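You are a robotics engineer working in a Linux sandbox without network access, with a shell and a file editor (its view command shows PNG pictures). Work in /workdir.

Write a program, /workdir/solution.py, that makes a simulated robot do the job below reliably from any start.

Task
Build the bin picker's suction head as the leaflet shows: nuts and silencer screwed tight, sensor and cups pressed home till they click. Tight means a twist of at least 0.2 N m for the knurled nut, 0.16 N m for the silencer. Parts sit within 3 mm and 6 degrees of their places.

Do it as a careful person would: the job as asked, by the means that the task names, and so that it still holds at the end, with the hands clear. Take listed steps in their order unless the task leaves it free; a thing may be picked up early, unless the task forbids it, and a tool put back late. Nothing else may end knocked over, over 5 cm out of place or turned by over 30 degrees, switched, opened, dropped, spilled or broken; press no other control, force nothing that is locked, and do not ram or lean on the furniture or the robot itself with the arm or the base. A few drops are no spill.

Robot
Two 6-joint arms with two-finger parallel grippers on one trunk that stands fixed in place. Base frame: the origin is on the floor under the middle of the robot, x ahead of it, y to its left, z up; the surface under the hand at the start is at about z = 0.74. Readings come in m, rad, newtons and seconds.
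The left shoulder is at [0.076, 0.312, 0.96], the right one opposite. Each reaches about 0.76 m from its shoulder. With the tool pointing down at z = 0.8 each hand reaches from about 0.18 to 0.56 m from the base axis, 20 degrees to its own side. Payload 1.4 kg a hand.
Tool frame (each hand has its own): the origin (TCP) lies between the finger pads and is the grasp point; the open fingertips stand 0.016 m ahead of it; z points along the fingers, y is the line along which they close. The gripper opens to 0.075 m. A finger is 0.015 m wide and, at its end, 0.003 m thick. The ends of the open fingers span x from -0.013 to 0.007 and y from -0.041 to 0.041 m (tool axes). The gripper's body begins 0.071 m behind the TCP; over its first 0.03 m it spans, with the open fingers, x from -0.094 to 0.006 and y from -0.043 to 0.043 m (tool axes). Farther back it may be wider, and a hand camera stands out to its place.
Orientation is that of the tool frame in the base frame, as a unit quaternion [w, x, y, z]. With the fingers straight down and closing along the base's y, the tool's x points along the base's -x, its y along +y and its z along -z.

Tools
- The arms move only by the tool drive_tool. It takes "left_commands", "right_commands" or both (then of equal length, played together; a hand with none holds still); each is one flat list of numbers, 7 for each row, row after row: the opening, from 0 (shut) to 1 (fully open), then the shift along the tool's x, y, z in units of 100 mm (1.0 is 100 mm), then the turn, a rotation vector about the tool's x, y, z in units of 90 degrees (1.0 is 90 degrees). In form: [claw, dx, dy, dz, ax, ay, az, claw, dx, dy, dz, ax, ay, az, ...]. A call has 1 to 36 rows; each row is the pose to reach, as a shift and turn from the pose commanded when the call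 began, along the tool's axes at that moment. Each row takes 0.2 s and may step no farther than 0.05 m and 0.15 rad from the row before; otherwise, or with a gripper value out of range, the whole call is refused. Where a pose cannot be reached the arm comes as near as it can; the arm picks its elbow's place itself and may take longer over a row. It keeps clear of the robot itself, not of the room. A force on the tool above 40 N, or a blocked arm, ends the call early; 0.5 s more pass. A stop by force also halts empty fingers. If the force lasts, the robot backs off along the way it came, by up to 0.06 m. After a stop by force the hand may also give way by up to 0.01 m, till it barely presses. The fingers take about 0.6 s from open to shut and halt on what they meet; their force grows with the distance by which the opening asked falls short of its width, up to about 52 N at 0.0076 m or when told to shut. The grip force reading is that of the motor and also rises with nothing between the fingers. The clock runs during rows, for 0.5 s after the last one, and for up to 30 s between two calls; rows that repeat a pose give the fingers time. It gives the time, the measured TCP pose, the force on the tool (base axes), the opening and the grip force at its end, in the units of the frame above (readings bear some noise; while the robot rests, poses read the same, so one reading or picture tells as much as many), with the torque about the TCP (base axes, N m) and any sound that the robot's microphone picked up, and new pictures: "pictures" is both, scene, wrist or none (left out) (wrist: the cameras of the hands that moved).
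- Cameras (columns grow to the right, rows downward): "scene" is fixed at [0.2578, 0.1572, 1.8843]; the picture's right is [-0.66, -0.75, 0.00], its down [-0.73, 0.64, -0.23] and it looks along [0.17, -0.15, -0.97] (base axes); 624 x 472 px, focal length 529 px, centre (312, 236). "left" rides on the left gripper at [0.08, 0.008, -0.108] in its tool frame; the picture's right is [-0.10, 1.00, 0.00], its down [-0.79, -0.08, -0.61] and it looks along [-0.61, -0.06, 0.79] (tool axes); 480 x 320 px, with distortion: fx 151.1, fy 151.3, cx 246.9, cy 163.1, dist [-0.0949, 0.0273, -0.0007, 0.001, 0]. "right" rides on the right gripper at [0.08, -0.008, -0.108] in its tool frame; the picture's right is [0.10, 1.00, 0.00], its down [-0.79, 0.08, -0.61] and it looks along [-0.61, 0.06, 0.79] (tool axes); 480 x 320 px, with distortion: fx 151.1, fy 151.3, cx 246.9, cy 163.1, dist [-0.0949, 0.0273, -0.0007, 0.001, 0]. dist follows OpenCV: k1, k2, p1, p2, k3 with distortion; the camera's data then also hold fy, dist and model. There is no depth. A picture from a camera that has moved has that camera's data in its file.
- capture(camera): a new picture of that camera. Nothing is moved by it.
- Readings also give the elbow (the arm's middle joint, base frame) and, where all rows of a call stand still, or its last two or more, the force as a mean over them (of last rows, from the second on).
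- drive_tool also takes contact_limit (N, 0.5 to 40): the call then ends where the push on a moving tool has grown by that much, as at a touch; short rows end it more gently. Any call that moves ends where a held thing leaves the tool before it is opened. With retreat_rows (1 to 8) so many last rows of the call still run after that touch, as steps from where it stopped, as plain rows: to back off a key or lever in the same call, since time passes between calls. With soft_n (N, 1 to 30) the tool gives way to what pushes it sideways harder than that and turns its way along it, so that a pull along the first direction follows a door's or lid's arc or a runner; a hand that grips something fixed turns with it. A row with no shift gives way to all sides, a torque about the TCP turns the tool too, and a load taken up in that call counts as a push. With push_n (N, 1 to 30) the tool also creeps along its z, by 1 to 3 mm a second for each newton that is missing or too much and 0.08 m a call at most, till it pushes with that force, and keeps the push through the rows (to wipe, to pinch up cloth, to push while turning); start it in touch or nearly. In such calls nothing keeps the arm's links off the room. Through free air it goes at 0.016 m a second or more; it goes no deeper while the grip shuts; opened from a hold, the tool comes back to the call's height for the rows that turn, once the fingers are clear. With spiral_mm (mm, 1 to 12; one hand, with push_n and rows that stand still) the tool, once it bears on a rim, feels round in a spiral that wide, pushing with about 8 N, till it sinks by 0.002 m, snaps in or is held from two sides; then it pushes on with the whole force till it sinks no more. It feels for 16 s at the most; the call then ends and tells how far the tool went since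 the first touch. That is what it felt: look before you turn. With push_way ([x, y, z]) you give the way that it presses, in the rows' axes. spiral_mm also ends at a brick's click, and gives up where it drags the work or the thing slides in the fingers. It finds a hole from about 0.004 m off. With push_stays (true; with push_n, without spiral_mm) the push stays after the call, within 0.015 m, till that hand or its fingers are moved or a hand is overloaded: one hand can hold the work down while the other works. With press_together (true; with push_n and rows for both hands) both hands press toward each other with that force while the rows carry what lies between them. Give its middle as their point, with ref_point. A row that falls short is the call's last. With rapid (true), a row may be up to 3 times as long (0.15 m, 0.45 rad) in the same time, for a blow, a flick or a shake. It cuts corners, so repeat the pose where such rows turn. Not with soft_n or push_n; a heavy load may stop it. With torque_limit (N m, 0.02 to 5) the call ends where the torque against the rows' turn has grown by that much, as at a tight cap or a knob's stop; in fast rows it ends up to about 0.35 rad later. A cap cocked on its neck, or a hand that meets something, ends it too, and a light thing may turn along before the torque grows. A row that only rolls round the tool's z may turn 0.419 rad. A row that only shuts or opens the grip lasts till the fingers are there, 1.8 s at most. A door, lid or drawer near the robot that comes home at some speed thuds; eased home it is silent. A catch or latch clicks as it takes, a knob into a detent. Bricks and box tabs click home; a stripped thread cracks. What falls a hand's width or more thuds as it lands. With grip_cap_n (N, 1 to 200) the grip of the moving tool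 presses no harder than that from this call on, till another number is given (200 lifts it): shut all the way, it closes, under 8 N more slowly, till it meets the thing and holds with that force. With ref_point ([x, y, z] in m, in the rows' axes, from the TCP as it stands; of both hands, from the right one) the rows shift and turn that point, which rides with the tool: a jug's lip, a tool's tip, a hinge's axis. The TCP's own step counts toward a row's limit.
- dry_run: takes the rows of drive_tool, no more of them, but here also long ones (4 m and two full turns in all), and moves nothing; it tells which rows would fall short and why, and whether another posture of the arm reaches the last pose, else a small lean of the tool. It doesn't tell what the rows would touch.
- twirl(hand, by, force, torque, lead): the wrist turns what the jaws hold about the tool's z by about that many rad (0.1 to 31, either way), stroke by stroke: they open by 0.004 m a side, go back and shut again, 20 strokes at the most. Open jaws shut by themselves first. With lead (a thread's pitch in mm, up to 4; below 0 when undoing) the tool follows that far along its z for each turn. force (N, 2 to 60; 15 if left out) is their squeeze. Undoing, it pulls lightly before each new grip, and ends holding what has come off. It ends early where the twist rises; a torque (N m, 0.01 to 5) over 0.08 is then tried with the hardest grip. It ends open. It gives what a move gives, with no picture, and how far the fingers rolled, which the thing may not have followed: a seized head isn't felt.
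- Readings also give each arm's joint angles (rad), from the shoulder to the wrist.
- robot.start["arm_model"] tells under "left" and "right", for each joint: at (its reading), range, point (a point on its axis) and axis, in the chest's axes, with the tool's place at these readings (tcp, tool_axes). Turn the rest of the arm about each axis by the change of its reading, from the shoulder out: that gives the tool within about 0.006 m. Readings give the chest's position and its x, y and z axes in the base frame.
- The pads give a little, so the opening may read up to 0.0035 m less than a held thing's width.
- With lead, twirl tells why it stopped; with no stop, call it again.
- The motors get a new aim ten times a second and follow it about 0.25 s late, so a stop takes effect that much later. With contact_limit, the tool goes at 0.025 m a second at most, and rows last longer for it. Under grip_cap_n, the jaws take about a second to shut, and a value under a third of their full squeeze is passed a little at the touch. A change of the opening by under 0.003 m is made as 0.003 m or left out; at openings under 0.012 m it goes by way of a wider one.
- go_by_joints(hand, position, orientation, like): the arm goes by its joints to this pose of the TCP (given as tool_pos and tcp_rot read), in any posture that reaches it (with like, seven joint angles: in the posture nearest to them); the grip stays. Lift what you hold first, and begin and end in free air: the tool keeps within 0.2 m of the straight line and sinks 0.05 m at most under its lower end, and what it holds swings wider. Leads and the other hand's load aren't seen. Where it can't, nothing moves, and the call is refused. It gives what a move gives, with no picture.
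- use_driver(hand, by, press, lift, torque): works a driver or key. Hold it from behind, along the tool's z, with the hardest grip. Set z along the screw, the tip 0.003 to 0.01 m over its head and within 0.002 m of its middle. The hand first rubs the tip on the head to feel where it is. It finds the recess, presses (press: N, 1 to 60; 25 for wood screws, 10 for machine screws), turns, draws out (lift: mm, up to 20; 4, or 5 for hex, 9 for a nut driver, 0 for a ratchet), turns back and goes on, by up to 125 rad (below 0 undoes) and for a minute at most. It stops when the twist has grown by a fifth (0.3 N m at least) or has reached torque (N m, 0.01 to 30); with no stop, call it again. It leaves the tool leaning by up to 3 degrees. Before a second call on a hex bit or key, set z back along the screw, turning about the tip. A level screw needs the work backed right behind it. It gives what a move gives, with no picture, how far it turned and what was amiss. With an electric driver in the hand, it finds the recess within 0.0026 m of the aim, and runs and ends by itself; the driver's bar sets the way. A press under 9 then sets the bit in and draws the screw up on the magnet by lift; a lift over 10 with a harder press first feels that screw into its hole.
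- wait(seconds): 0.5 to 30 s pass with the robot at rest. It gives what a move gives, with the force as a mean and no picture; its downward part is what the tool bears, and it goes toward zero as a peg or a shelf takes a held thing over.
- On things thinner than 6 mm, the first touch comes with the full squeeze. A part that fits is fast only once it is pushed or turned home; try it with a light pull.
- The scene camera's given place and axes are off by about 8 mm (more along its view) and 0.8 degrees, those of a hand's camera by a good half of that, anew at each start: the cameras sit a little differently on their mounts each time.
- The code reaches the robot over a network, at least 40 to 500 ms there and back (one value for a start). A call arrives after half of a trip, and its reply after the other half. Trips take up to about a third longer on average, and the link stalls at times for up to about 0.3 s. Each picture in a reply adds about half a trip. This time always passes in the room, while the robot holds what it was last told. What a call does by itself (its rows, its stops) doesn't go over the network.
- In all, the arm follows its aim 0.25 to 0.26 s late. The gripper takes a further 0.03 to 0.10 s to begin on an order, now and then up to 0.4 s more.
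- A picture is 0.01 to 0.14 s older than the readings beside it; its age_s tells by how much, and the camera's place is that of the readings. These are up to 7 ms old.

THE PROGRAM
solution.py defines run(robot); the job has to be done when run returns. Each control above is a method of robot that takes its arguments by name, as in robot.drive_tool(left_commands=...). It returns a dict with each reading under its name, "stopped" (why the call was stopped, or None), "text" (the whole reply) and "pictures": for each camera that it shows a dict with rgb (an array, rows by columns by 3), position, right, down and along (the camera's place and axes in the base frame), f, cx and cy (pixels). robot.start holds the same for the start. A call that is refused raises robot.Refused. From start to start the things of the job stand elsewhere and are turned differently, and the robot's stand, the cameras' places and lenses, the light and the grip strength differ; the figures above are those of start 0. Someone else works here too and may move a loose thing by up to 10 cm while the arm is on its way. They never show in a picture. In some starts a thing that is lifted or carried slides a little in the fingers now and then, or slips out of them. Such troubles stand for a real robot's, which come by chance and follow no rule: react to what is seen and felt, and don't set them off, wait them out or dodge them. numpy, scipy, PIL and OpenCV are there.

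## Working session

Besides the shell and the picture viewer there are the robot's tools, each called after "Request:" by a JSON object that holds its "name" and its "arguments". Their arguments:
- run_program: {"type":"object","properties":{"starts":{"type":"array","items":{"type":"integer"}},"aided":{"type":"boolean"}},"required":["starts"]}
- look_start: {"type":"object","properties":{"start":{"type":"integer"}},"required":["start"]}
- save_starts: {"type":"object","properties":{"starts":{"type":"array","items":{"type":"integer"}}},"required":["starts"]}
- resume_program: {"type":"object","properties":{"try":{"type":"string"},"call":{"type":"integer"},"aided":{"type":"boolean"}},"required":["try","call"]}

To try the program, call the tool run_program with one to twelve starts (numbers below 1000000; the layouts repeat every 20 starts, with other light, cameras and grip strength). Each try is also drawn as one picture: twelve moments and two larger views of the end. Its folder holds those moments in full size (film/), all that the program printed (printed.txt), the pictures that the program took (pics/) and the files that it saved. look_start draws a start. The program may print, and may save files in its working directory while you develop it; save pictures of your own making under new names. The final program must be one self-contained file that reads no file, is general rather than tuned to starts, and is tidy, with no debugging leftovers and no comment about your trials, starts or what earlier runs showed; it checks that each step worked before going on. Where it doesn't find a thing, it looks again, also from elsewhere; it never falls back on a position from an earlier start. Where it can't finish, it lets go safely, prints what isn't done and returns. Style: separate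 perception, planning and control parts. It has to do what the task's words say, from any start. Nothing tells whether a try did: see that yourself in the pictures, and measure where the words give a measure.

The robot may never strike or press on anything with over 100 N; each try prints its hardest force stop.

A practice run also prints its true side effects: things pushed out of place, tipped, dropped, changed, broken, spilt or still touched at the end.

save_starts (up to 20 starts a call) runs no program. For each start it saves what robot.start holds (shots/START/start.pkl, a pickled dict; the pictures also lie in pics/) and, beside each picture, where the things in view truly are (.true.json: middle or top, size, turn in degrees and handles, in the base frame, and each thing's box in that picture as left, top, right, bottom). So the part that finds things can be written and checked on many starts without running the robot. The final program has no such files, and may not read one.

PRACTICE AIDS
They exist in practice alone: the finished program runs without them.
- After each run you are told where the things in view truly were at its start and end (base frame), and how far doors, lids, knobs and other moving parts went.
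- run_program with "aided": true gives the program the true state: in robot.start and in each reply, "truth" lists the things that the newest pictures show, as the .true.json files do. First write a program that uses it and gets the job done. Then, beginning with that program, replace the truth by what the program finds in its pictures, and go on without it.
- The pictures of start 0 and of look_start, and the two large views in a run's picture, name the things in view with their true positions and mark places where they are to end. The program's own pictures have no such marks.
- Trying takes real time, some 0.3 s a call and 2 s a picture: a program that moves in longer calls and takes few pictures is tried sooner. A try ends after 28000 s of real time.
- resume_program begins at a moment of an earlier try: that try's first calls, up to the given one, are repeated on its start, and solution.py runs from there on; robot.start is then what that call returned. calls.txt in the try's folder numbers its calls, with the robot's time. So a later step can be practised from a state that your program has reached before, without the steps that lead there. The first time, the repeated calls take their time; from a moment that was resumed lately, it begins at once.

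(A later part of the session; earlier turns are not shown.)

```bash
cd /workdir && cat src/e_planning.py src/f_control.py
```

```text
# ======================================================================================
# Planning: what an arm can reach, and with which attitude the hand is clear of the things
# ======================================================================================

class Arm:
    """The arm's kinematics in its working posture (elbow up)."""
    SHOULDER, UPPER, FORE, BEND, WRIST = 20.0, 263.8, 252.2, 0.2402, 74.0
    WRIST_IN_TOOL = np.array([-44.0, 0.0, -166.3])
    STIFFNESS = np.array([75, 72, 70, 13, 10, 10]) * 1000.0     # N mm per rad
    FRICTION = np.array([2.2, 8, 6, 5, 3.5, 2]) / 1000          # rad by which each joint trails its aim

    def __init__(self, start, side):
        self.base = (np.array(start['chest position']) + np.array(start['arm_model'][side]['point'][0]) * [1, 1, 0]) * 1000

    def solve(self, T):
        """The joints' axes, a point on each, and the least angle by which they keep off their limits."""
        wrist, finger = carry(T, self.WRIST_IN_TOOL), T[:3, 2]
        out = (wrist - self.base) * [1, 1, 0]
        out /= norm(out)
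        side = np.cross(UP, out)
        forward = np.cross(finger, side)
        forward /= norm(forward)
        shoulder = self.base + self.SHOULDER * out
        knuckle = wrist + self.WRIST * np.cross(forward, side)
        r, z = (knuckle - shoulder) @ out, knuckle[2] - shoulder[2]
        cosine = (r * r + z * z - self.UPPER ** 2 - self.FORE ** 2) / (2 * self.UPPER * self.FORE)
        fold = np.arccos(np.clip(cosine, -1, 1))
        lift = np.arctan2(r, z) - np.arctan2(self.FORE * np.sin(fold), self.UPPER + self.FORE * np.cos(fold))
        elbow = shoulder + self.UPPER * (np.sin(lift) * out + np.cos(lift) * UP)
        pitch = np.pi - np.arctan2(forward[2], forward @ out) - lift - fold - self.BEND
        roll = np.arctan2(T[:3, 1] @ forward, -T[:3, 0] @ forward)
        stretch = fold - 0.2 if cosine < 1 else -0.2 - (cosine - 1) * 10
        margin = min(stretch, 2.7 - fold, 1.536 - abs(pitch), 2.06 - abs(roll), 2.05 - lift, 1.5 + lift)
        return (np.array([UP, side, side, side, forward, finger]),
                np.array([self.base, shoulder, elbow, knuckle, wrist, wrist]), margin)

    def margin(self, T):
        return self.solve(T)[2]

    def azimuth(self, T):
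        x, y, _ = carry(T, self.WRIST_IN_TOOL) - self.base
        return np.arctan2(y, x)

    def bearing(self, place):
        return np.arctan2(place[1] - self.base[1], place[0] - self.base[0])

    def jacobian(self, T):
        axes, points, _ = self.solve(T)
        return np.r_[np.cross(axes, T[:3, 3] - points).T, axes.T]

    def aim_for(self, T, before, force, point):
        """The aim that brings the soft joints from before to T and makes them exert the force at the point."""
        axes, points, _ = self.solve(T)
        motion = np.linalg.lstsq(self.jacobian(T), difference(T, before), rcond=None)[0]
        angles = (self.FRICTION * np.tanh(motion / self.FRICTION)
                  + (np.cross(point - points, force) * axes).sum(1) / self.STIFFNESS)
        for axis, pivot, angle in zip(axes[::-1], points[::-1], angles[::-1]):
            T = twisted(T, np.r_[0, 0, 0, axis * angle], pivot)
        return T


def gaps(points, things):
    """How near the points come to the table and to each solid of the things (negative inside)."""
    found = [points[:, 2].min() - TABLE]
    for thing in things:
        local = carry(inverse(thing.T), points)
        found += [(local @ shape.planes[:, :3].T + shape.planes[:, 3]).max(1).min()
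                  for shape in thing.shapes if shape.planes is not None]
    return np.array(found)


def near(things, place, radius):
    """The things that reach to within the radius of the place, seen from above."""
    def distance(thing):
        x, y, _ = carry(inverse(thing.T), place)
        return np.hypot(x, max(abs(y) - HALF_LENGTHS.get(thing.kind, 0), 0))
    return [thing for thing in things if distance(thing) < radius]


HALF_LENGTHS = {'manifold': 200, 'rack': 128, 'tray': 115, 'gasket': 120, 'plate': 120}
PINCH = np.array([1.0, 0.0, 11.0])


def pinching(place, heading, lean):
    """The tool's pose with the middle of the fingertips' pads at the place."""
    axes = tool_axes(heading, lean)
    return pose(place - axes @ PINCH, axes)


def awkwardness(arm, T, points, obstacles, rise=30):
    """A cost for the hand working at T: near the joints' limits or near the obstacles it is high."""
    margin = min(arm.margin(T), arm.margin(shifted(T, UP * rise)))
    if margin < 0.05:
        return np.inf
    gap = gaps(carry(T, points), obstacles)
    return (40 * max(0.45 - margin, 0) ** 2 + 0.1 * np.sum(np.maximum(6 - gap, 0) ** 2)
            + 20 * np.sum(np.maximum(1 - gap, 0)))


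def best_heading(arm, place, lean, opening, obstacles):
    """The cost and the tool's pose of the best way to pinch at the place with this lean."""
    points, obstacles, options = gripper_points(opening), near(obstacles, place, 150), []
    for swing in np.arange(-90, 91, 10) * DEG:
        T = pinching(place, arm.bearing(place) + swing, lean)
        options.append((awkwardness(arm, T, points, obstacles) + 1.5 * swing ** 2, T))
    return min(options, key=lambda option: option[0])


def plan_transfer(arm, source, target, openings, obstacles):
    """The cost and the tool's poses at both ends of carrying a round thing, which must stay upright."""
    options = []
    for lean in np.arange(15, 49, 3) * DEG:
        (a, A), (b, B) = (best_heading(arm, place, lean, opening, obstacles)
                          for place, opening in zip((source, target), openings))
        options.append((a + b + 4 * lean ** 2, A, B))
    return min(options, key=lambda option: option[0])


def within_reach(arm, T, margin=0.12):
    """T, or the nearest pose to it on the way to the shoulder that the arm reaches."""
    back = arm.base - T[:3, 3]
    for step in range(0, 200, 5):
        trial = shifted(T, back * [1, 1, 0] / norm(back[:2]) * step)
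        if arm.margin(trial) > margin:
            return trial
    return T


def route(arm, start, goal, points, obstacles, room=18):
    """Poses that lead up from the start, over the obstacles and down to the goal."""
    way = [start] + between(start, goal, 25, 0.2)
    height = max(start[2, 3], goal[2, 3])
    while height < 1000 and any(
            gaps(carry(shifted(T, UP * (height - T[2, 3])), points), near(obstacles, T[:3, 3], 220)).min() < room for T in way):
        height += 8
    over = [within_reach(arm, shifted(T, UP * (height - T[2, 3]))) for T in [start] + between(start, goal, 90, 0.28)]
    return over + [goal]


def hand_points(opening, load=None, grip=None):
    """Points on the hand and on the underside of its load, in the tool frame."""
    points = gripper_points(opening)
    if load is None:
        return points
    half = HALF_LENGTHS.get(load.kind)
    foot = ([(x, y, 0) for x in (-28, 0, 28) for y in np.linspace(-half, half, 17)] if half
            else np.r_[circle(8)[0] * 15, [(0, 0, 0)]])
    return np.r_[points, carry(grip, foot)]


# ======================================================================================
# Control: one hand, where it truly is, and how it moves
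# ======================================================================================

class Leg:
    """A stretch of a move: to a true pose (None stays), pressing with a force, with the jaws at an opening."""

    def __init__(self, goal=None, force=None, opening=None, step=45, turn=0.14, rest=0):
        self.goal, self.force, self.opening = goal, force, opening
        self.step, self.turn, self.rest = step, turn, rest


class Drift:
    """Learns, from the camera, how far the hand truly lies from where the motors read it.

    A Gaussian process: offsets of the joints and of the tool, sag under the arm's weight and the
    first joint's play, plus what nearby poses and recent looks have in common.
    """
    PLAY = 0.0045
    SPREAD = np.r_[[0.02] * 3, [0.035] * 3, [3.0] * 3, [0.03] * 3, [0.015] * 3, 0.001]
    UNIT = np.r_[[1.0] * 3, [0.004] * 3]

    def __init__(self, arm):
        self.arm, self.looks, self.weights = arm, [], np.zeros(0)

    def describe(self, T, lag):
        _, points, _ = self.arm.solve(T)
        J, frame = self.arm.jacobian(T), np.kron(np.eye(2), T[:3, :3])
        lever = np.linalg.norm((carry(T, (-30, 0, -110)) - points[1:4])[:, :2], axis=1) / 400
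        features = np.c_[J, frame, J[:, 1:4] * lever, J[:, 0] * lag / self.PLAY * 2] * self.SPREAD / self.UNIT[:, None]
        return features, np.r_[T[:3, 3], carry(T, (0, 0, -150)), carry(T, (80, 0, 0))], J[:, 0] * lag

    @staticmethod
    def covariance(a, b, looks_apart):
        common = 1.5 ** 2 * np.exp(-0.5 * (norm(a[1] - b[1]) / 150) ** 2)
        common += 0.8 ** 2 * np.exp(-norm(a[1] - b[1]) / 60 - looks_apart / 3)
        return a[0] @ b[0].T + common * np.eye(6)

    def learn(self, read, lag, true):
        at = self.describe(read, lag)
        self.looks = self.looks[-39:] + [(at, (difference(true, read) - at[2]) / self.UNIT)]
        K = np.block([[self.covariance(a, b, abs(i - j)) for j, (b, _) in enumerate(self.looks)]
                      for i, (a, _) in enumerate(self.looks)])
        self.weights = np.linalg.solve(K + 0.02 * np.eye(len(K)), np.concatenate([seen for _, seen in self.looks]))

    def offset(self, read, lag):
        at = self.describe(read, lag)
        if not self.looks:
            return at[2]
        k = np.hstack([self.covariance(at, b, len(self.looks) - 1 - j) for j, (b, _) in enumerate(self.looks)])
        return at[2] + k @ self.weights * self.UNIT


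class Hand:
    FULL = 75.0

    def __init__(self, robot, side):
        self.robot, self.side = robot, side
        self.arm = Arm(robot.start, side)
        self.drift = Drift(self.arm)
        self.lag = 0.0                      # of the first joint's link behind its motor
        self.load, self.grip = None, None   # the held thing and its pose in the tool frame
        self.weight = 0.0
        self.take(robot.start)
        self.aim, self.opening = self.read, self.width
        self.aim_checks = 0
        self.mount = inverse(self.read) @ picture_pose(self.picture)
        self.gain = 1.0

    def take(self, reply, way=None):
        w, x, y, z = reply[self.side + '_tcp_rot']
        self.read = pose(np.array(reply[self.side + '_tool_pos']) * 1000, Rotation.from_quat([x, y, z, w]).as_matrix())
        if way is not None:
            self.lag = self.lag_after([*way, self.read])
        self.reply, self.picture = reply, reply.get('pictures', {}).get(self.side)
        self.width = reply[self.side + '_width'] * 1000
        self.force = np.array(reply.get(self.side + '_mean force', reply[self.side + '_wrist_force']))
        self.moment = np.array(reply[self.side + '_moment'])
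        self.put(twisted(self.read, self.drift.offset(self.read, self.lag)))

    def put(self, true):
        self.true = true
        if self.load:
            self.load.T = true @ self.grip

    def lag_after(self, readings):
        lag = self.lag
        for step in np.diff([self.arm.azimuth(T) for T in readings]):
            lag = np.clip(lag - step, -Drift.PLAY / 2, Drift.PLAY / 2)
        return lag

    def reading_for(self, goal, way=()):
        """What the motors will read when the hand truly is at the goal."""
        wanted = twisted(goal, difference(self.read, self.true))
        for _ in range(2):
            lag = self.lag_after([self.read, *way, wanted])
            wanted = twisted(wanted, difference(goal, twisted(wanted, self.drift.offset(wanted, lag))))
        return wanted

    def follow(self, legs, picture=False, **options):
        """Runs the legs in one go. Returns the reading that the last leg should end with."""
        aims, openings, way = [self.aim], [self.opening], [self.read]
        for leg in legs:
            wanted = way[-1] if leg.goal is None else self.reading_for(leg.goal, way[1:])
            point = carry(wanted @ self.grip, (0, 0, 0)) if self.load else carry(wanted, PINCH)
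            aim = aims[-1] if leg.goal is None and leg.force is None else self.arm.aim_for(
                wanted, way[-1], UP * self.weight + (0 if leg.force is None else np.array(leg.force)), point)
            rows = between(aims[-1], aim, leg.step, leg.turn) + [aim] * leg.rest
            aims, way = aims + rows, way + [wanted]
            openings += [openings[-1] if leg.opening is None else leg.opening] * len(rows)
        for first in range(1, len(aims), 36):
            rows, last = [], min(first + 36, len(aims))
            for T, opening in zip(aims[first:last], openings[first:last]):
                step = inverse(self.aim) @ T
                rows += [np.clip(opening / self.FULL, 0, 1), *(step[:3, 3] / 100), *(rotvec(step[:3, :3]) / (90 * DEG))]
            reply = self.robot.drive_tool(**{self.side + '_commands': [float(x) for x in rows]},
                                          pictures='wrist' if picture and last == len(aims) else 'none', **options)
            self.aim, self.opening = aims[last - 1], openings[last - 1]
            self.take(reply, way[:-1])
            if reply['stopped']:
                self.aim, self.aim_checks = self.read, 0
                raise Trouble(f"the {self.side} arm was stopped: {reply['stopped']}")
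        return way[-1]

    def travel(self, legs, picture=False):
        """Follows legs that end in free air, where the reading shows how well the aim is known."""
        wanted = self.follow(legs, picture)
        self.aim_checks += 1
        self.aim = twisted(self.aim, difference(self.read, wanted) * max(1 / (self.aim_checks + 0.3), 0.25))

    def view(self, doubt):
        """The newest picture, with the gripper and its load as what hides things in it."""
        riders = [(gripper_solids(self.width), inverse(self.mount))]
        if self.load:
            riders.append((self.load.shapes, inverse(self.mount) @ self.grip))
        return View(self.picture, self.true @ self.mount, doubt, self.true[:3, 3], self.gain, riders)

    def seen_at(self, view):
        self.put(view.T @ inverse(self.mount))
        self.drift.learn(self.read, self.lag, self.true)
```

```bash
cd /workdir && cat src/g_job.py dev/devlib.py dev/x5.py
```

```text
# ======================================================================================
# The job
# ======================================================================================

class Part:
    """How a kind of thing is held: the pinch's height over its foot, its width there, the squeeze, its weight."""

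    def __init__(self, pinch, width, squeeze, weight=0.0):
        self.pinch, self.width, self.squeeze, self.weight = pinch, width, squeeze, weight


PARTS = {'filter': Part(24, 18, 25), 'nozzle': Part(36, 13, 25, 0.3), 'sensor': Part(40, 18, 200, 0.3),
         'nut': Part(13, 28, 25, 0.2), 'silencer': Part(31, 32, 25, 0.2),
         'large cup': Part(32, 36, 25), 'small cup': Part(32, 27, 25),
         'gasket': Part(8, 19, 200, 0.5), 'plate': Part(28, 48, 200, 2.5)}


class Job:
    def __init__(self, robot):
        self.left, self.right = Hand(robot, 'left'), Hand(robot, 'right')
        self.bench = Bench()

    @property
    def manifold(self):
        return self.bench.one('manifold')

    def on_manifold(self, y, z):
        return self.manifold.T @ pose((0, y, z))

    def others(self, thing):
        return [other for other in self.bench.things if other is not thing]

    # ---- moving ----------------------------------------------------------------------

    def park(self, hand):
        side = np.sign(hand.arm.base[1])
        goal = pose((hand.arm.base[0] + 280, hand.arm.base[1] + side * 110, TABLE + 220), tool_axes(side * 10 * DEG, 15 * DEG))
        if norm(difference(hand.true, goal)[:3]) > 40:
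            self.go(hand, goal, picture=False)

    def go(self, hand, goal, opening=None, picture=True):
        """Up, over the things and down to the goal."""
        points = hand_points(opening or hand.opening, hand.load, hand.grip)
        start = shifted(hand.true, UP * 16) if hand.true[2, 3] < TABLE + 150 else hand.true
        way = route(hand.arm, start, goal, points, self.others(hand.load))
        legs = [Leg(start, step=8)] + [Leg(T, opening=opening) for T in way[:-1]] + [Leg(goal, opening=opening, step=20, rest=1)]
        hand.travel(legs, picture)

    def settle(self, hand, goal, anchor, loose=None, within=(1.2, 2.5), tries=3):
        """Moves to the goal (a function, as looks refine it) till the camera shows the hand there."""
        for _ in range(tries):
            hand.follow([Leg(goal(), step=6, rest=1)], picture=True)
            self.bench.look(hand, anchor, loose)
            off = difference(hand.true, goal())
            if norm(off[:2]) < within[0] and abs(off[2]) < within[1] and norm(off[3:]) < 1.2 * DEG:
                return True
        return False

    # ---- taking and leaving ----------------------------------------------------------

    def pick(self, hand, thing, grasp, room=13):
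        """Takes the thing; grasp is the tool's pose for where the thing is believed to be."""
        part, anchor = PARTS[thing.kind], thing.home or self.manifold
        long = thing.kind in HALF_LENGTHS
        loose = {} if thing.home else {thing: (5, 5, 0, 0, 0, 0.03 * long)}
        relative = inverse(thing.T) @ grasp
        self.go(hand, shifted(grasp, UP * 30), part.width + room)
        self.bench.look(hand, anchor, loose)
        self.settle(hand, lambda: thing.T @ relative, anchor, loose, (1.8, 2))
        hand.follow([Leg(opening=0, rest=3)], picture=True, grip_cap_n=part.squeeze)
        self.bench.look(hand, anchor, loose)
        if abs(hand.width - part.width + 1.5) > 4:
            raise Trouble(f'the jaws closed to {hand.width:.0f} mm on the {thing.kind}')
        grip = inverse(hand.true) @ thing.T
        pinch = carry(grip, (0, 0, part.pinch))
        grip = twisted(grip, np.r_[0, -pinch[1], 0, np.cross(grip[:3, 2], grip[:3, 2] * [1, 0, 1])], pinch)
        hand.load, hand.grip, hand.weight, thing.home = thing, grip, part.weight, None

    def holding_at(self, hand, foot, heading=None):
        """The tool's pose that puts the load's foot at a pose; a round load may be turned to the heading."""
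        T = foot @ inverse(hand.grip)
        return T if heading is None else turned(T, wrap(heading - yaw_of(T)), foot[:3, 3])

    def release(self, hand, room=9):
        thing, hand.weight = hand.load, 0.0
        opening = hand.width + room
        hand.follow([Leg(hand.true, rest=1), Leg(opening=opening, rest=2), Leg(shifted(hand.true, UP * 28), step=10, rest=1)], picture=True)
        hand.load = None
        return thing

    def enter(self, hand, mouth, heading, depth, push=3.0):
        """Brings the load's foot depth below the mouth (a pose) of its hole or pin."""
        def at(height):
            return self.holding_at(hand, shifted(mouth, UP * height), heading)

        def sunk():
            self.bench.look(hand, self.manifold)
            return mouth[2, 3] - hand.load.place[2]

        self.go(hand, at(20))
        self.bench.look(hand, self.manifold)
        for _ in range(6):
            self.settle(hand, lambda: at(7), self.manifold, within=(1.3, 4))
            hand.follow([Leg(at(-2), step=3), Leg(at(-depth), -UP * push, step=4, rest=1)], picture=True)
            if sunk() > depth - 1:
                return
            way = (at(0)[:3, 3] - hand.true[:3, 3]) * [1, 1, 0]
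            if norm(way) < 3:
                hand.follow([Leg(at(-depth), -UP * push + 1.2 * side, step=8) for side in circle(6)[0]]
                            + [Leg(at(-depth), -UP * push, rest=1)], picture=True)
                if sunk() > depth - 1:
                    return
            hand.follow([Leg(shifted(hand.true, UP * 16), step=6)])
        raise Trouble(f'the {hand.load.kind} does not go in')

    def transfer_plan(self, hand, thing, target):
        part = PARTS[thing.kind]
        return plan_transfer(hand.arm, thing.place + UP * part.pinch, target + UP * part.pinch,
                             (part.width + 13, part.width + 8), self.others(thing))

    # ---- the leaflet's steps ---------------------------------------------------------

    def seat_filter(self, hand, thing, y):
        mouth = self.on_manifold(y, DECK)
        _, grasp, place = self.transfer_plan(hand, thing, mouth[:3, 3] - UP * 8)
        self.pick(hand, thing, grasp)
        self.enter(hand, mouth, yaw_of(place), 5)
        self.release(hand)
        thing.T, thing.home = self.on_manifold(y, DECK - 16), self.manifold
        self.bench.look(hand, self.manifold)

    def set_down(self, hand, place, heading):
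        foot = pose(place)
        self.go(hand, self.holding_at(hand, shifted(foot, UP * 15), heading))
        self.bench.look(hand, self.manifold)
        hand.follow([Leg(self.holding_at(hand, shifted(foot, -UP * 2), heading), step=3, rest=1)])
        thing = self.release(hand, 20)
        thing.T = pose(np.r_[place[:2], TABLE])
        self.bench.look(hand, self.manifold, {thing: (4, 4, 0, 0, 0, 0)})


# ---- dev helpers
import pickle,time,os,sys,traceback
np.set_printoptions(suppress=True,linewidth=220,formatter={'float':lambda x:f'{x:.1f}'})
LOG=[];LOOKS=[]
NAMES={'filter cartridge':'filter','ejector nozzle':'nozzle','gasket':'gasket','cup plate':'plate','knurled nut':'nut','silencer':'silencer','proximity sensor':'sensor','large suction cup':'large cup','small suction cup':'small cup'}
class Spy:
    def __init__(s,robot):
        s.r=robot;s.start=robot.start;s.Refused=robot.Refused;s.n=0;s.last=robot.start;s.truth=robot.start.get('truth');s.t0=time.time()
        s.keep('start',{},robot.start)
    def keep(s,name,kw,r):
        LOG.append((name,kw,{k:({c:{a:b for a,b in p.items() if a!='rgb'} for c,p in v.items()} if k=='pictures' else v) for k,v in r.items()},time.time()-s.t0))
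        for c,p in r.get('pictures',{}).items(): p['call']=s.n;p['cam']=c
    def __getattr__(s,name):
        f=getattr(s.r,name)
        def g(**kw):
            s.n+=1;r=f(**kw);s.last=r;s.keep(name,kw,r)
            if r.get('truth') and r.get('pictures'): s.truth=r['truth']
            return r
        return g
def true_of(robot,thing):
    ts=[t for t in (robot.truth or []) if NAMES.get(t['name'])==thing.kind]
    if not ts: return None
    c=carry(thing.T,(0,0,thing.height/2))
    t=min(ts,key=lambda t:norm(np.array(t['centre'])*1e3-c))
    return np.array(t['centre'])*1e3,c,t
def tell(robot,hand,tag,thing=None,goal=None):
    s=f'[{robot.n}] {hand.side[0]} {tag} w={hand.width:.1f} F={hand.force} Mz={hand.moment[2]:.2f}'
    if goal is not None:
        d=difference(hand.true,goal);s+=f' off={d[:3]} {d[3:]/DEG}'
    if thing is not None and hand.picture is not None:
        r=true_of(robot,thing)
        if r: s+=f' TRUE={r[0].round().astype(int)} {r[2]["tilt"]}/{r[2]["yaw"]:.0f} e-t={r[1]-r[0]}'
    if robot.last.get('stopped'): s+=' STOP '+str(robot.last['stopped'])
    print(s)
def truth_bench(robot,truth):
    b=Bench()
    for t in truth:
        k=NAMES.get(t['name'])
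        if k: b.things.append(Thing(k,pose([t['centre'][0]*1e3,t['centre'][1]*1e3,t['foot_top_z'][0]*1e3],rot(UP*(t['yaw']+90)*DEG))))
    o=b.one('nozzle').place-[476,-222,744]
    for k,p in(('manifold',(565.8,49.8)),('rack',(476,-285)),('tray',(476,385))): b.things.append(Thing(k,pose(np.r_[p,TABLE]+o)))
    for t in b.things:
        if t.kind in('filter','nozzle','sensor'): t.home=b.one('rack')
        if 'cup' in t.kind: t.home=b.one('tray')
    return b
_look=Bench.look
def look(self,hand,anchor,loose=None):
    pred=hand.true;t0=time.time()
    rec=dict(call=hand.picture['call'],side=hand.side,pic={k:v for k,v in hand.picture.items() if k!='rgb'},pred=pred,read=hand.read,lag=hand.lag,mount=hand.mount,gain=hand.gain,width=hand.width,grip=hand.grip,load=self.things.index(hand.load) if hand.load else None,
             things=[(t.kind,t.T,self.things.index(t.home) if t.home else None) for t in self.things],anchor=self.things.index(anchor),loose={self.things.index(t):d for t,d in (loose or {}).items()})
    LOOKS.append(rec)
    r=_look(self,hand,anchor,loose);rec['true']=hand.true
    d=difference(hand.true,pred)
    if VERBOSE: print(f'   look {rec["call"]} {anchor.kind} q={r[anchor]:.2f} surprise={d[:3]} {d[3:]/DEG}',*[f'{t.kind}:{r[t]:.2f}' for t in loose or {}],f'{time.time()-t0:.2f}s')
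    return r
Bench.look=look
VERBOSE=True
def save(): pickle.dump((LOG,LOOKS),open('log.pkl','wb'))
_follow=Hand.follow
def follow(self,legs,picture=False,**o):
    try: return _follow(self,legs,picture,**o)
    finally:
        self.goal=next((l.goal for l in legs[::-1] if l.goal is not None),None);self.who=sys._getframe(1).f_code.co_name
        if self.who=='travel': self.who=sys._getframe(2).f_code.co_name
        if not picture: tell(self.robot,self,self.who,None,self.goal)
        snd=[l for l in self.reply['text'].splitlines() if not l.startswith(('left_','right_','chest','time_s','right joints','left joints'))]
        if snd: print('      TEXT',snd)
Hand.follow=follow
_look2=Bench.look
def look2(self,hand,anchor,loose=None):
    global VERBOSE
    VERBOSE=False;pred=hand.true
    r=_look2(self,hand,anchor,loose)
    tell(hand.robot,hand,getattr(hand,'who','')+f' q={r[anchor]:.2f} sur={difference(hand.true,pred)[:3]} '+' '.join(f'{t.kind}:{r[t]:.2f}' for t in loose or {}),hand.load or next(iter(loose or {}),None),getattr(hand,'goal',None))
    return r
Bench.look=look2
def checkpoint(job,name):
    r=job.left.robot
    for h in(job.left,job.right): h.robot=None
    pickle.dump((job,r.n),open(f'state_{name}.pkl','wb'))
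    for h in(job.left,job.right): h.robot=r
    print(f'######## checkpoint {name} call {r.n}')
def restore(robot,path):
    import io
    class U(pickle.Unpickler):
        def find_class(s,m,n): return globals()[n] if n in('Job','Hand','Arm','Drift','Bench','Thing','Block','Round','Ring','Line','Hull') else super().find_class(m,n)
    job,robot.n=U(open(path,'rb')).load()
    for h in(job.left,job.right): h.robot=robot
    for t in job.bench.things: t.shapes=MODELS[t.kind]
    return job
def truth_job(robot,start):
    job=Job(robot);job.bench=b=truth_bench(robot,pickle.load(open(f'/workdir/dev/truth{start%20}.pkl','rb')))
    for h,s in((job.left,1),(job.right,-1)):
        pics=[h.picture];h.travel([Leg(pose((400,300*s,930),tool_axes(-10*DEG*s,15*DEG)),rest=1)],True);pics.append(h.picture)
        h.mount=fit_mount(pics,h.mount,h.width,1.0);b.look(h,b.one('tray' if s>0 else 'rack'))
        if s>0: job.park(h)
    return job
def start_no(): return int(os.getcwd().split('start')[-1].split('_')[0])
def run(robot):
    robot=Spy(robot)
    try: exp(robot)
    except Exception: traceback.print_exc(file=sys.stdout)
    finally: save()
def exp(robot):
    job=truth_job(robot,start_no());b=job.bench;L,R=job.left,job.right
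    n=b.one('nozzle');spot=np.array([400.,-60,TABLE])
    _,grasp,place=job.transfer_plan(R,n,spot);job.pick(R,n,grasp);job.set_down(R,spot,yaw_of(place));job.park(R)
    mouth=job.on_manifold(PORT,PORT_TOP)
    _,grasp,place=job.transfer_plan(L,n,mouth[:3,3]-UP*10);job.pick(L,n,grasp);job.enter(L,mouth,yaw_of(place),6)
    L.follow([Leg(job.holding_at(L,shifted(mouth,-UP*22),yaw_of(place)),step=4,rest=1)],True);b.look(L,job.manifold)
    job.release(L);n.T=shifted(mouth,-UP*30);n.home=job.manifold;b.look(L,job.manifold,{n:(0,0,5,0,0,0)});job.park(L)
    for f,y in zip(sorted(b.all('filter'),key=lambda t:-t.place[1]),(60,20,-20,-60)): job.seat_filter(R,f,y)
    checkpoint(job,'filters')
```

```bash
cd /workdir && ls v start0 start0/pics runs runs/007_start10 | head -120; cat shots/0/pics/*scene*.true.json | head -c 5000; cat sheet.py
```

```text
runs:
002_start1
003_start10
004_start15
005_start10
006_start10
006_start3
007_start10

runs/007_start10:
calls.txt
film
film.png
log.pkl
pics
printed.txt
solution.py
state_filters.pkl

start0:
pics

start0/pics:
000_left.json
000_left.png
000_right.json
000_right.png
000_scene.json
000_scene.png

v:
c.png
d.png
leaf0.png
m0.png
m12.png
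m18.png
m6.png
o0l.png
o0r.png
o10r.png
o11r.png
o12r.png
o13r.png
o14r.png
o15r.png
o16r.png
o17r.png
o19l.png
o20l.png
o21l.png
o22l.png
o23l.png
o24l.png
o25l.png
o26l.png
o27l.png
o28l.png
o29l.png
o2r.png
o30l.png
o31l.png
o32l.png
o33l.png
o34l.png
o35l.png
o36l.png
o3r.png
o4r.png
o5r.png
o6r.png
o7r.png
o8r.png
o9r.png
{"time_s": 0.0, "things": [{"name": "filter cartridge", "centre": [0.476, -0.18, 0.757], "size": [0.018, 0.018, 0.026], "yaw": -90.0, "tilt": 0, "foot_top_z": [0.744, 0.77], "box": [353, 172, 362, 182]}, {"name": "filter cartridge", "centre": [0.476, -0.264, 0.757], "size": [0.018, 0.018, 0.026], "yaw": -90.0, "tilt": 0, "foot_top_z": [0.744, 0.77], "box": [380, 148, 390, 159]}, {"name": "filter cartridge", "centre": [0.476, -0.306, 0.757], "size": [0.018, 0.018, 0.026], "yaw": -90.0, "tilt": 0, "foot_top_z": [0.744, 0.77], "box": [394, 137, 403, 148]}, {"name": "filter cartridge", "centre": [0.476, -0.39, 0.757], "size": [0.018, 0.018, 0.026], "yaw": -90.0, "tilt": 0, "foot_top_z": [0.744, 0.77], "box": [420, 114, 430, 125]}, {"name": "ejector nozzle", "centre": [0.476, -0.222, 0.764], "size": [0.013, 0.013, 0.04], "yaw": -90.0, "tilt": 0, "foot_top_z": [0.744, 0.784], "box": [368, 159, 375, 169]}, {"name": "gasket", "centre": [0.581, -0.305, 0.756], "size": [0.24, 0.056, 0.004], "yaw": -90.0, "tilt": 0, "foot_top_z": [0.754, 0.758], "box": [320, 72, 413, 151]}, {"name": "cup plate", "centre": [0.581, 0.405, 0.769], "size": [0.24, 0.056, 0.03], "yaw": -90.0, "tilt": 0, "foot_top_z": [0.754, 0.784], "box": [63, 266, 172, 362]}, {"name": "knurled nut", "centre": [0.474, 0.149, 0.748], "size": [0.028, 0.028, 0.016], "yaw": -90.0, "tilt": 0, "foot_top_z": [0.74, 0.756], "box": [238, 267, 252, 280]}, {"name": "knurled nut", "centre": [0.425, 0.202, 0.748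], "size": [0.028, 0.028, 0.016], "yaw": -63.0, "tilt": 0, "foot_top_z": [0.74, 0.756], "box": [234, 300, 247, 313]}, {"name": "silencer", "centre": [0.431, -0.02, 0.758], "size": [0.032, 0.032, 0.036], "yaw": -59.0, "tilt": 0, "foot_top_z": [0.74, 0.776], "box": [309, 229, 324, 246]}, {"name": "proximity sensor", "centre": [0.476, -0.348, 0.766], "size": [0.018, 0.018, 0.044], "yaw": -90.0, "tilt": 0, "foot_top_z": [0.744, 0.788], "box": [407, 122, 418, 136]}, {"name": "large suction cup", "centre": [0.476, 0.478, 0.763], "size": [0.036, 0.036, 0.034], "yaw": -90.0, "tilt": 0, "foot_top_z": [0.746, 0.78], "box": [108, 367, 129, 385]}, {"name": "small suction cup", "centre": [0.476, 0.416, 0.763], "size": [0.027, 0.027, 0.034], "yaw": -90.0, "tilt": 0, "foot_top_z": [0.746, 0.78], "box": [135, 349, 151, 362]}, {"name": "small suction cup", "centre": [0.476, 0.292, 0.763], "size": [0.027, 0.027, 0.034], "yaw": -90.0, "tilt": 0, "foot_top_z": [0.746, 0.78], "box": [183, 309, 197, 322]}, {"name": "large suction cup", "centre": [0.476, 0.354, 0.763], "size": [0.036, 0.036, 0.034], "yaw": -90.0, "tilt": 0, "foot_top_z": [0.746, 0.78], "box": [157, 326, 176, 344]}]}import sys,cv2,numpy as np,glob
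def sheet(fs,out='v/c.png',cols=3,s=1.3,box=None):
    ims=[]
    for f in fs:
        im=cv2.imread(f)
        if 'scene' not in f: im=im[::-1,::-1]
        if box: im=im[box[1]:box[3],box[0]:box[2]]
        im=cv2.resize(np.ascontiguousarray(im),None,fx=s,fy=s,interpolation=cv2.INTER_CUBIC)
        if ims and im.shape!=ims[0].shape: im=cv2.resize(im,ims[0].shape[1::-1])
        cv2.putText(im,f.split('/')[-1][:-4],(3,14),0,0.5,(0,255,255),1);ims.append(im)
    while len(ims)%cols: ims.append(ims[0]*0)
    cv2.imwrite(out,np.vstack([np.hstack(ims[i:i+cols]) for i in range(0,len(ims),cols)]))
if __name__=='__main__':
    d=sys.argv[1];cols=int(sys.argv[2]);s=float(sys.argv[3]);box=eval(sys.argv[4])
    fs=[f for a in sys.argv[5:] for f in sorted(glob.glob(f'{d}/pics/{a}*.png'))]
    sheet(fs,'v/c.png',cols,s,box)
```

View /workdir/start0/pics/000_scene.png

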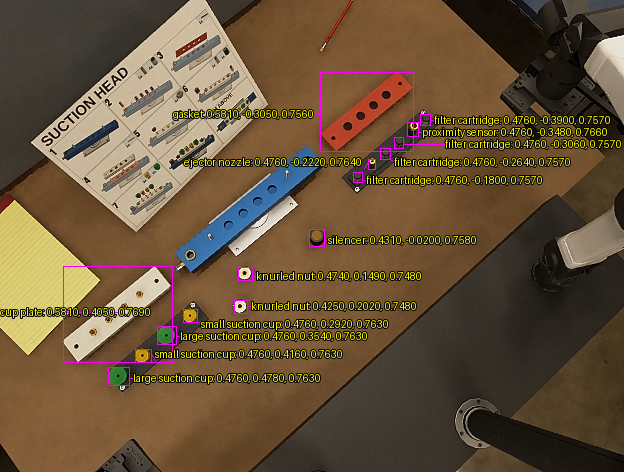

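```bash
cd /workdir && ls runs/007_start10/pics | tr '\n' ' '; python3 sheet.py runs/007_start10 2 2 None 015 018 052 059; cat runs/007_start10/calls.txt | tail -5
```

```text
000_left.json 000_left.png 000_right.json 000_right.png 000_scene.json 000_scene.png 001_left.json 001_left.png 003_right.json 003_right.png 005_right.json 005_right.png 006_right.json 006_right.png 008_right.json 008_right.png 009_right.json 009_right.png 012_right.json 012_right.png 015_left.json 015_left.png 017_left.json 017_left.png 018_left.json 018_left.png 019_left.json 019_left.png 021_left.json 021_left.png 022_left.json 022_left.png 023_left.json 023_left.png 025_left.json 025_left.png 028_left.json 028_left.png 029_left.json 029_left.png 030_left.json 030_left.png 031_left.json 031_left.png 033_left.json 033_left.png 036_left.json 036_left.png 037_left.json 037_left.png 038_left.json 038_left.png 040_left.json 040_left.png 043_right.json 043_right.png 044_right.json 044_right.png 046_right.json 046_right.png 047_right.json 047_right.png 048_right.json 048_right.png 050_right.json 050_right.png 051_right.json 051_right.png 053_right.json 053_right.png 054_right.json 054_right.png 056_right.json 056_right.png 057_right.json 057_right.png 058_right.json 058_right.png 060_right.json 060_right.png 061_right.json 061_right.png 062_right.json 062_right.png 064_right.json 064_right.png 065_right.json 065_right.png 067_right.json 067_right.png 068_right.json 068_right.png 069_right.json 069_right.png 071_right.json 071_right.png 072_right.json 072_right.png 073_right.json 073_right.png 075_right.json 075_right.png 076_right.json 076_right.png 077_right.json 077_right.png 079_right.json 079_right.png 080_right.json 080_right.png 081_right.json 081_right.png 55 154.6 s drive_tool
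56 159.4 s drive_tool
57 161.5 s drive_tool
58 164.6 s drive_tool
59 167.5 s drive_tool
```

View /workdir/v/c.png

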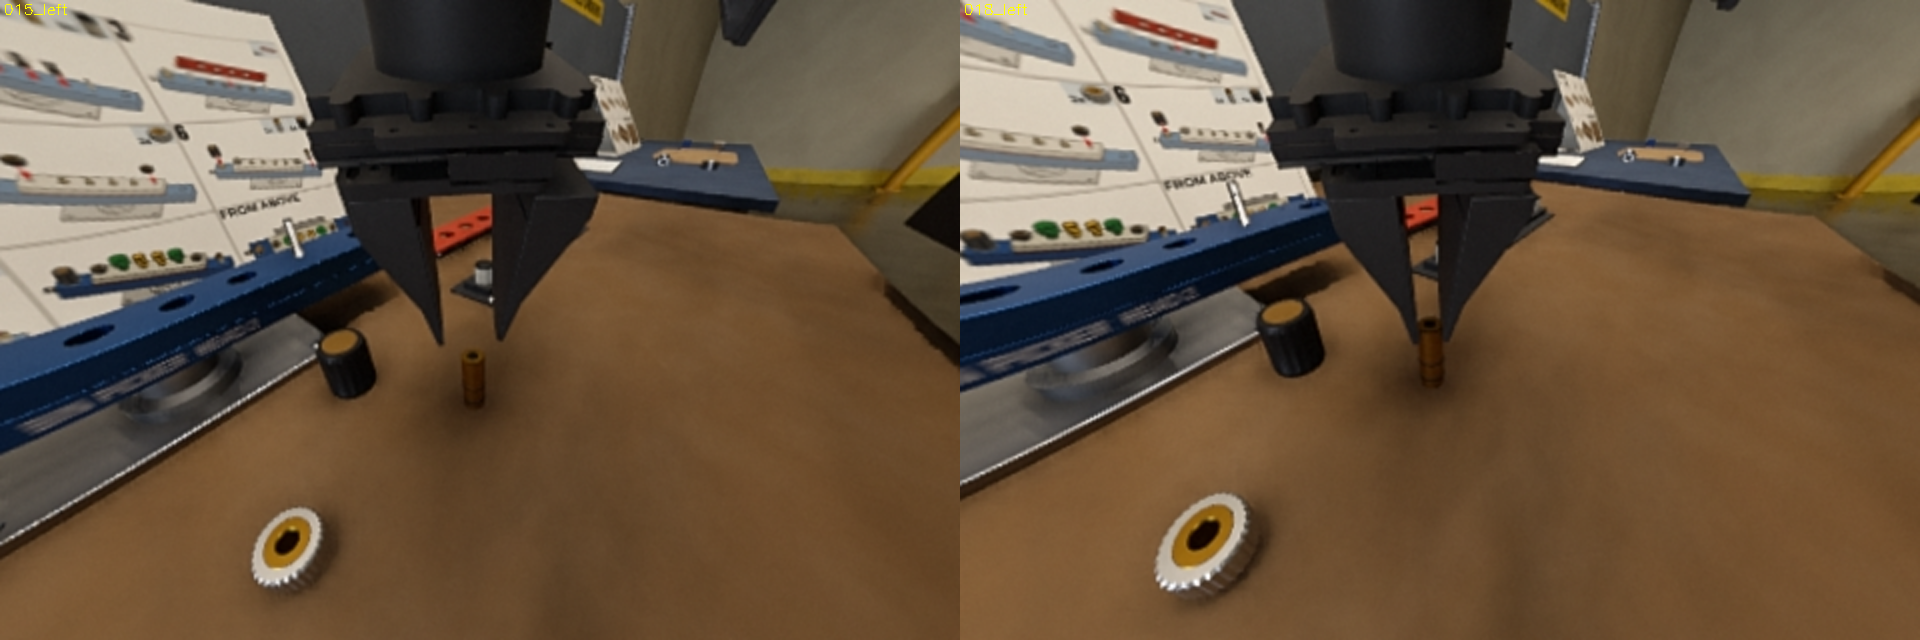

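View /workdir/v/leaf0.png

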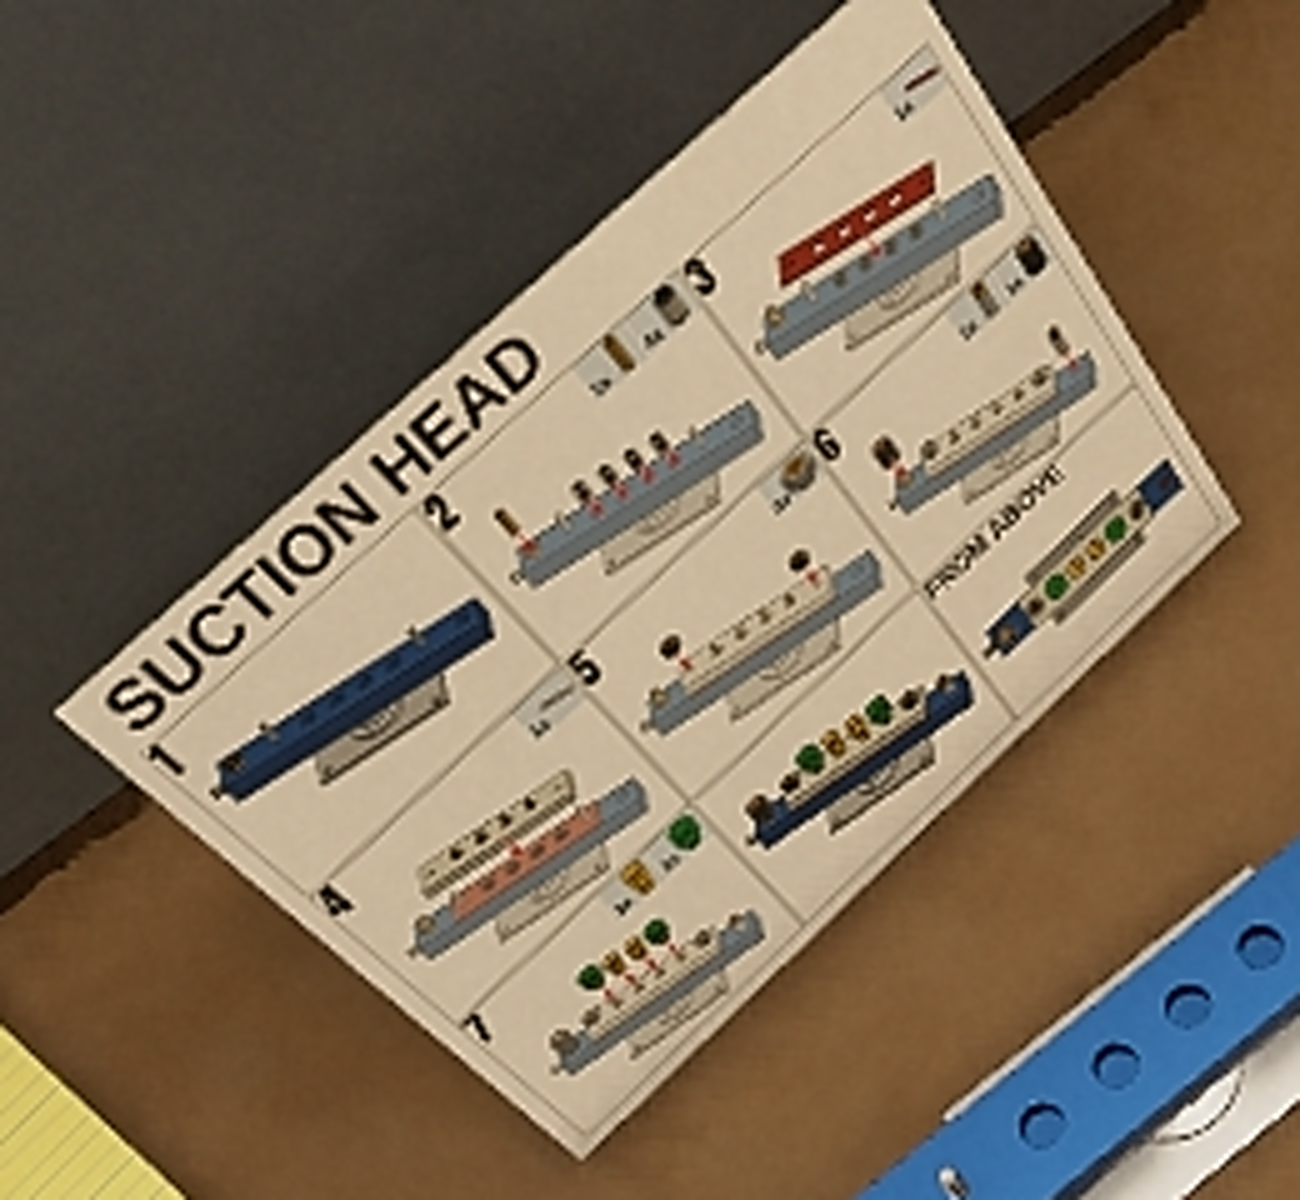

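```bash
cd /workdir && python3 sheet.py runs/007_start10 2 2 None 029 040 051 081
```

```text
(no output)
```

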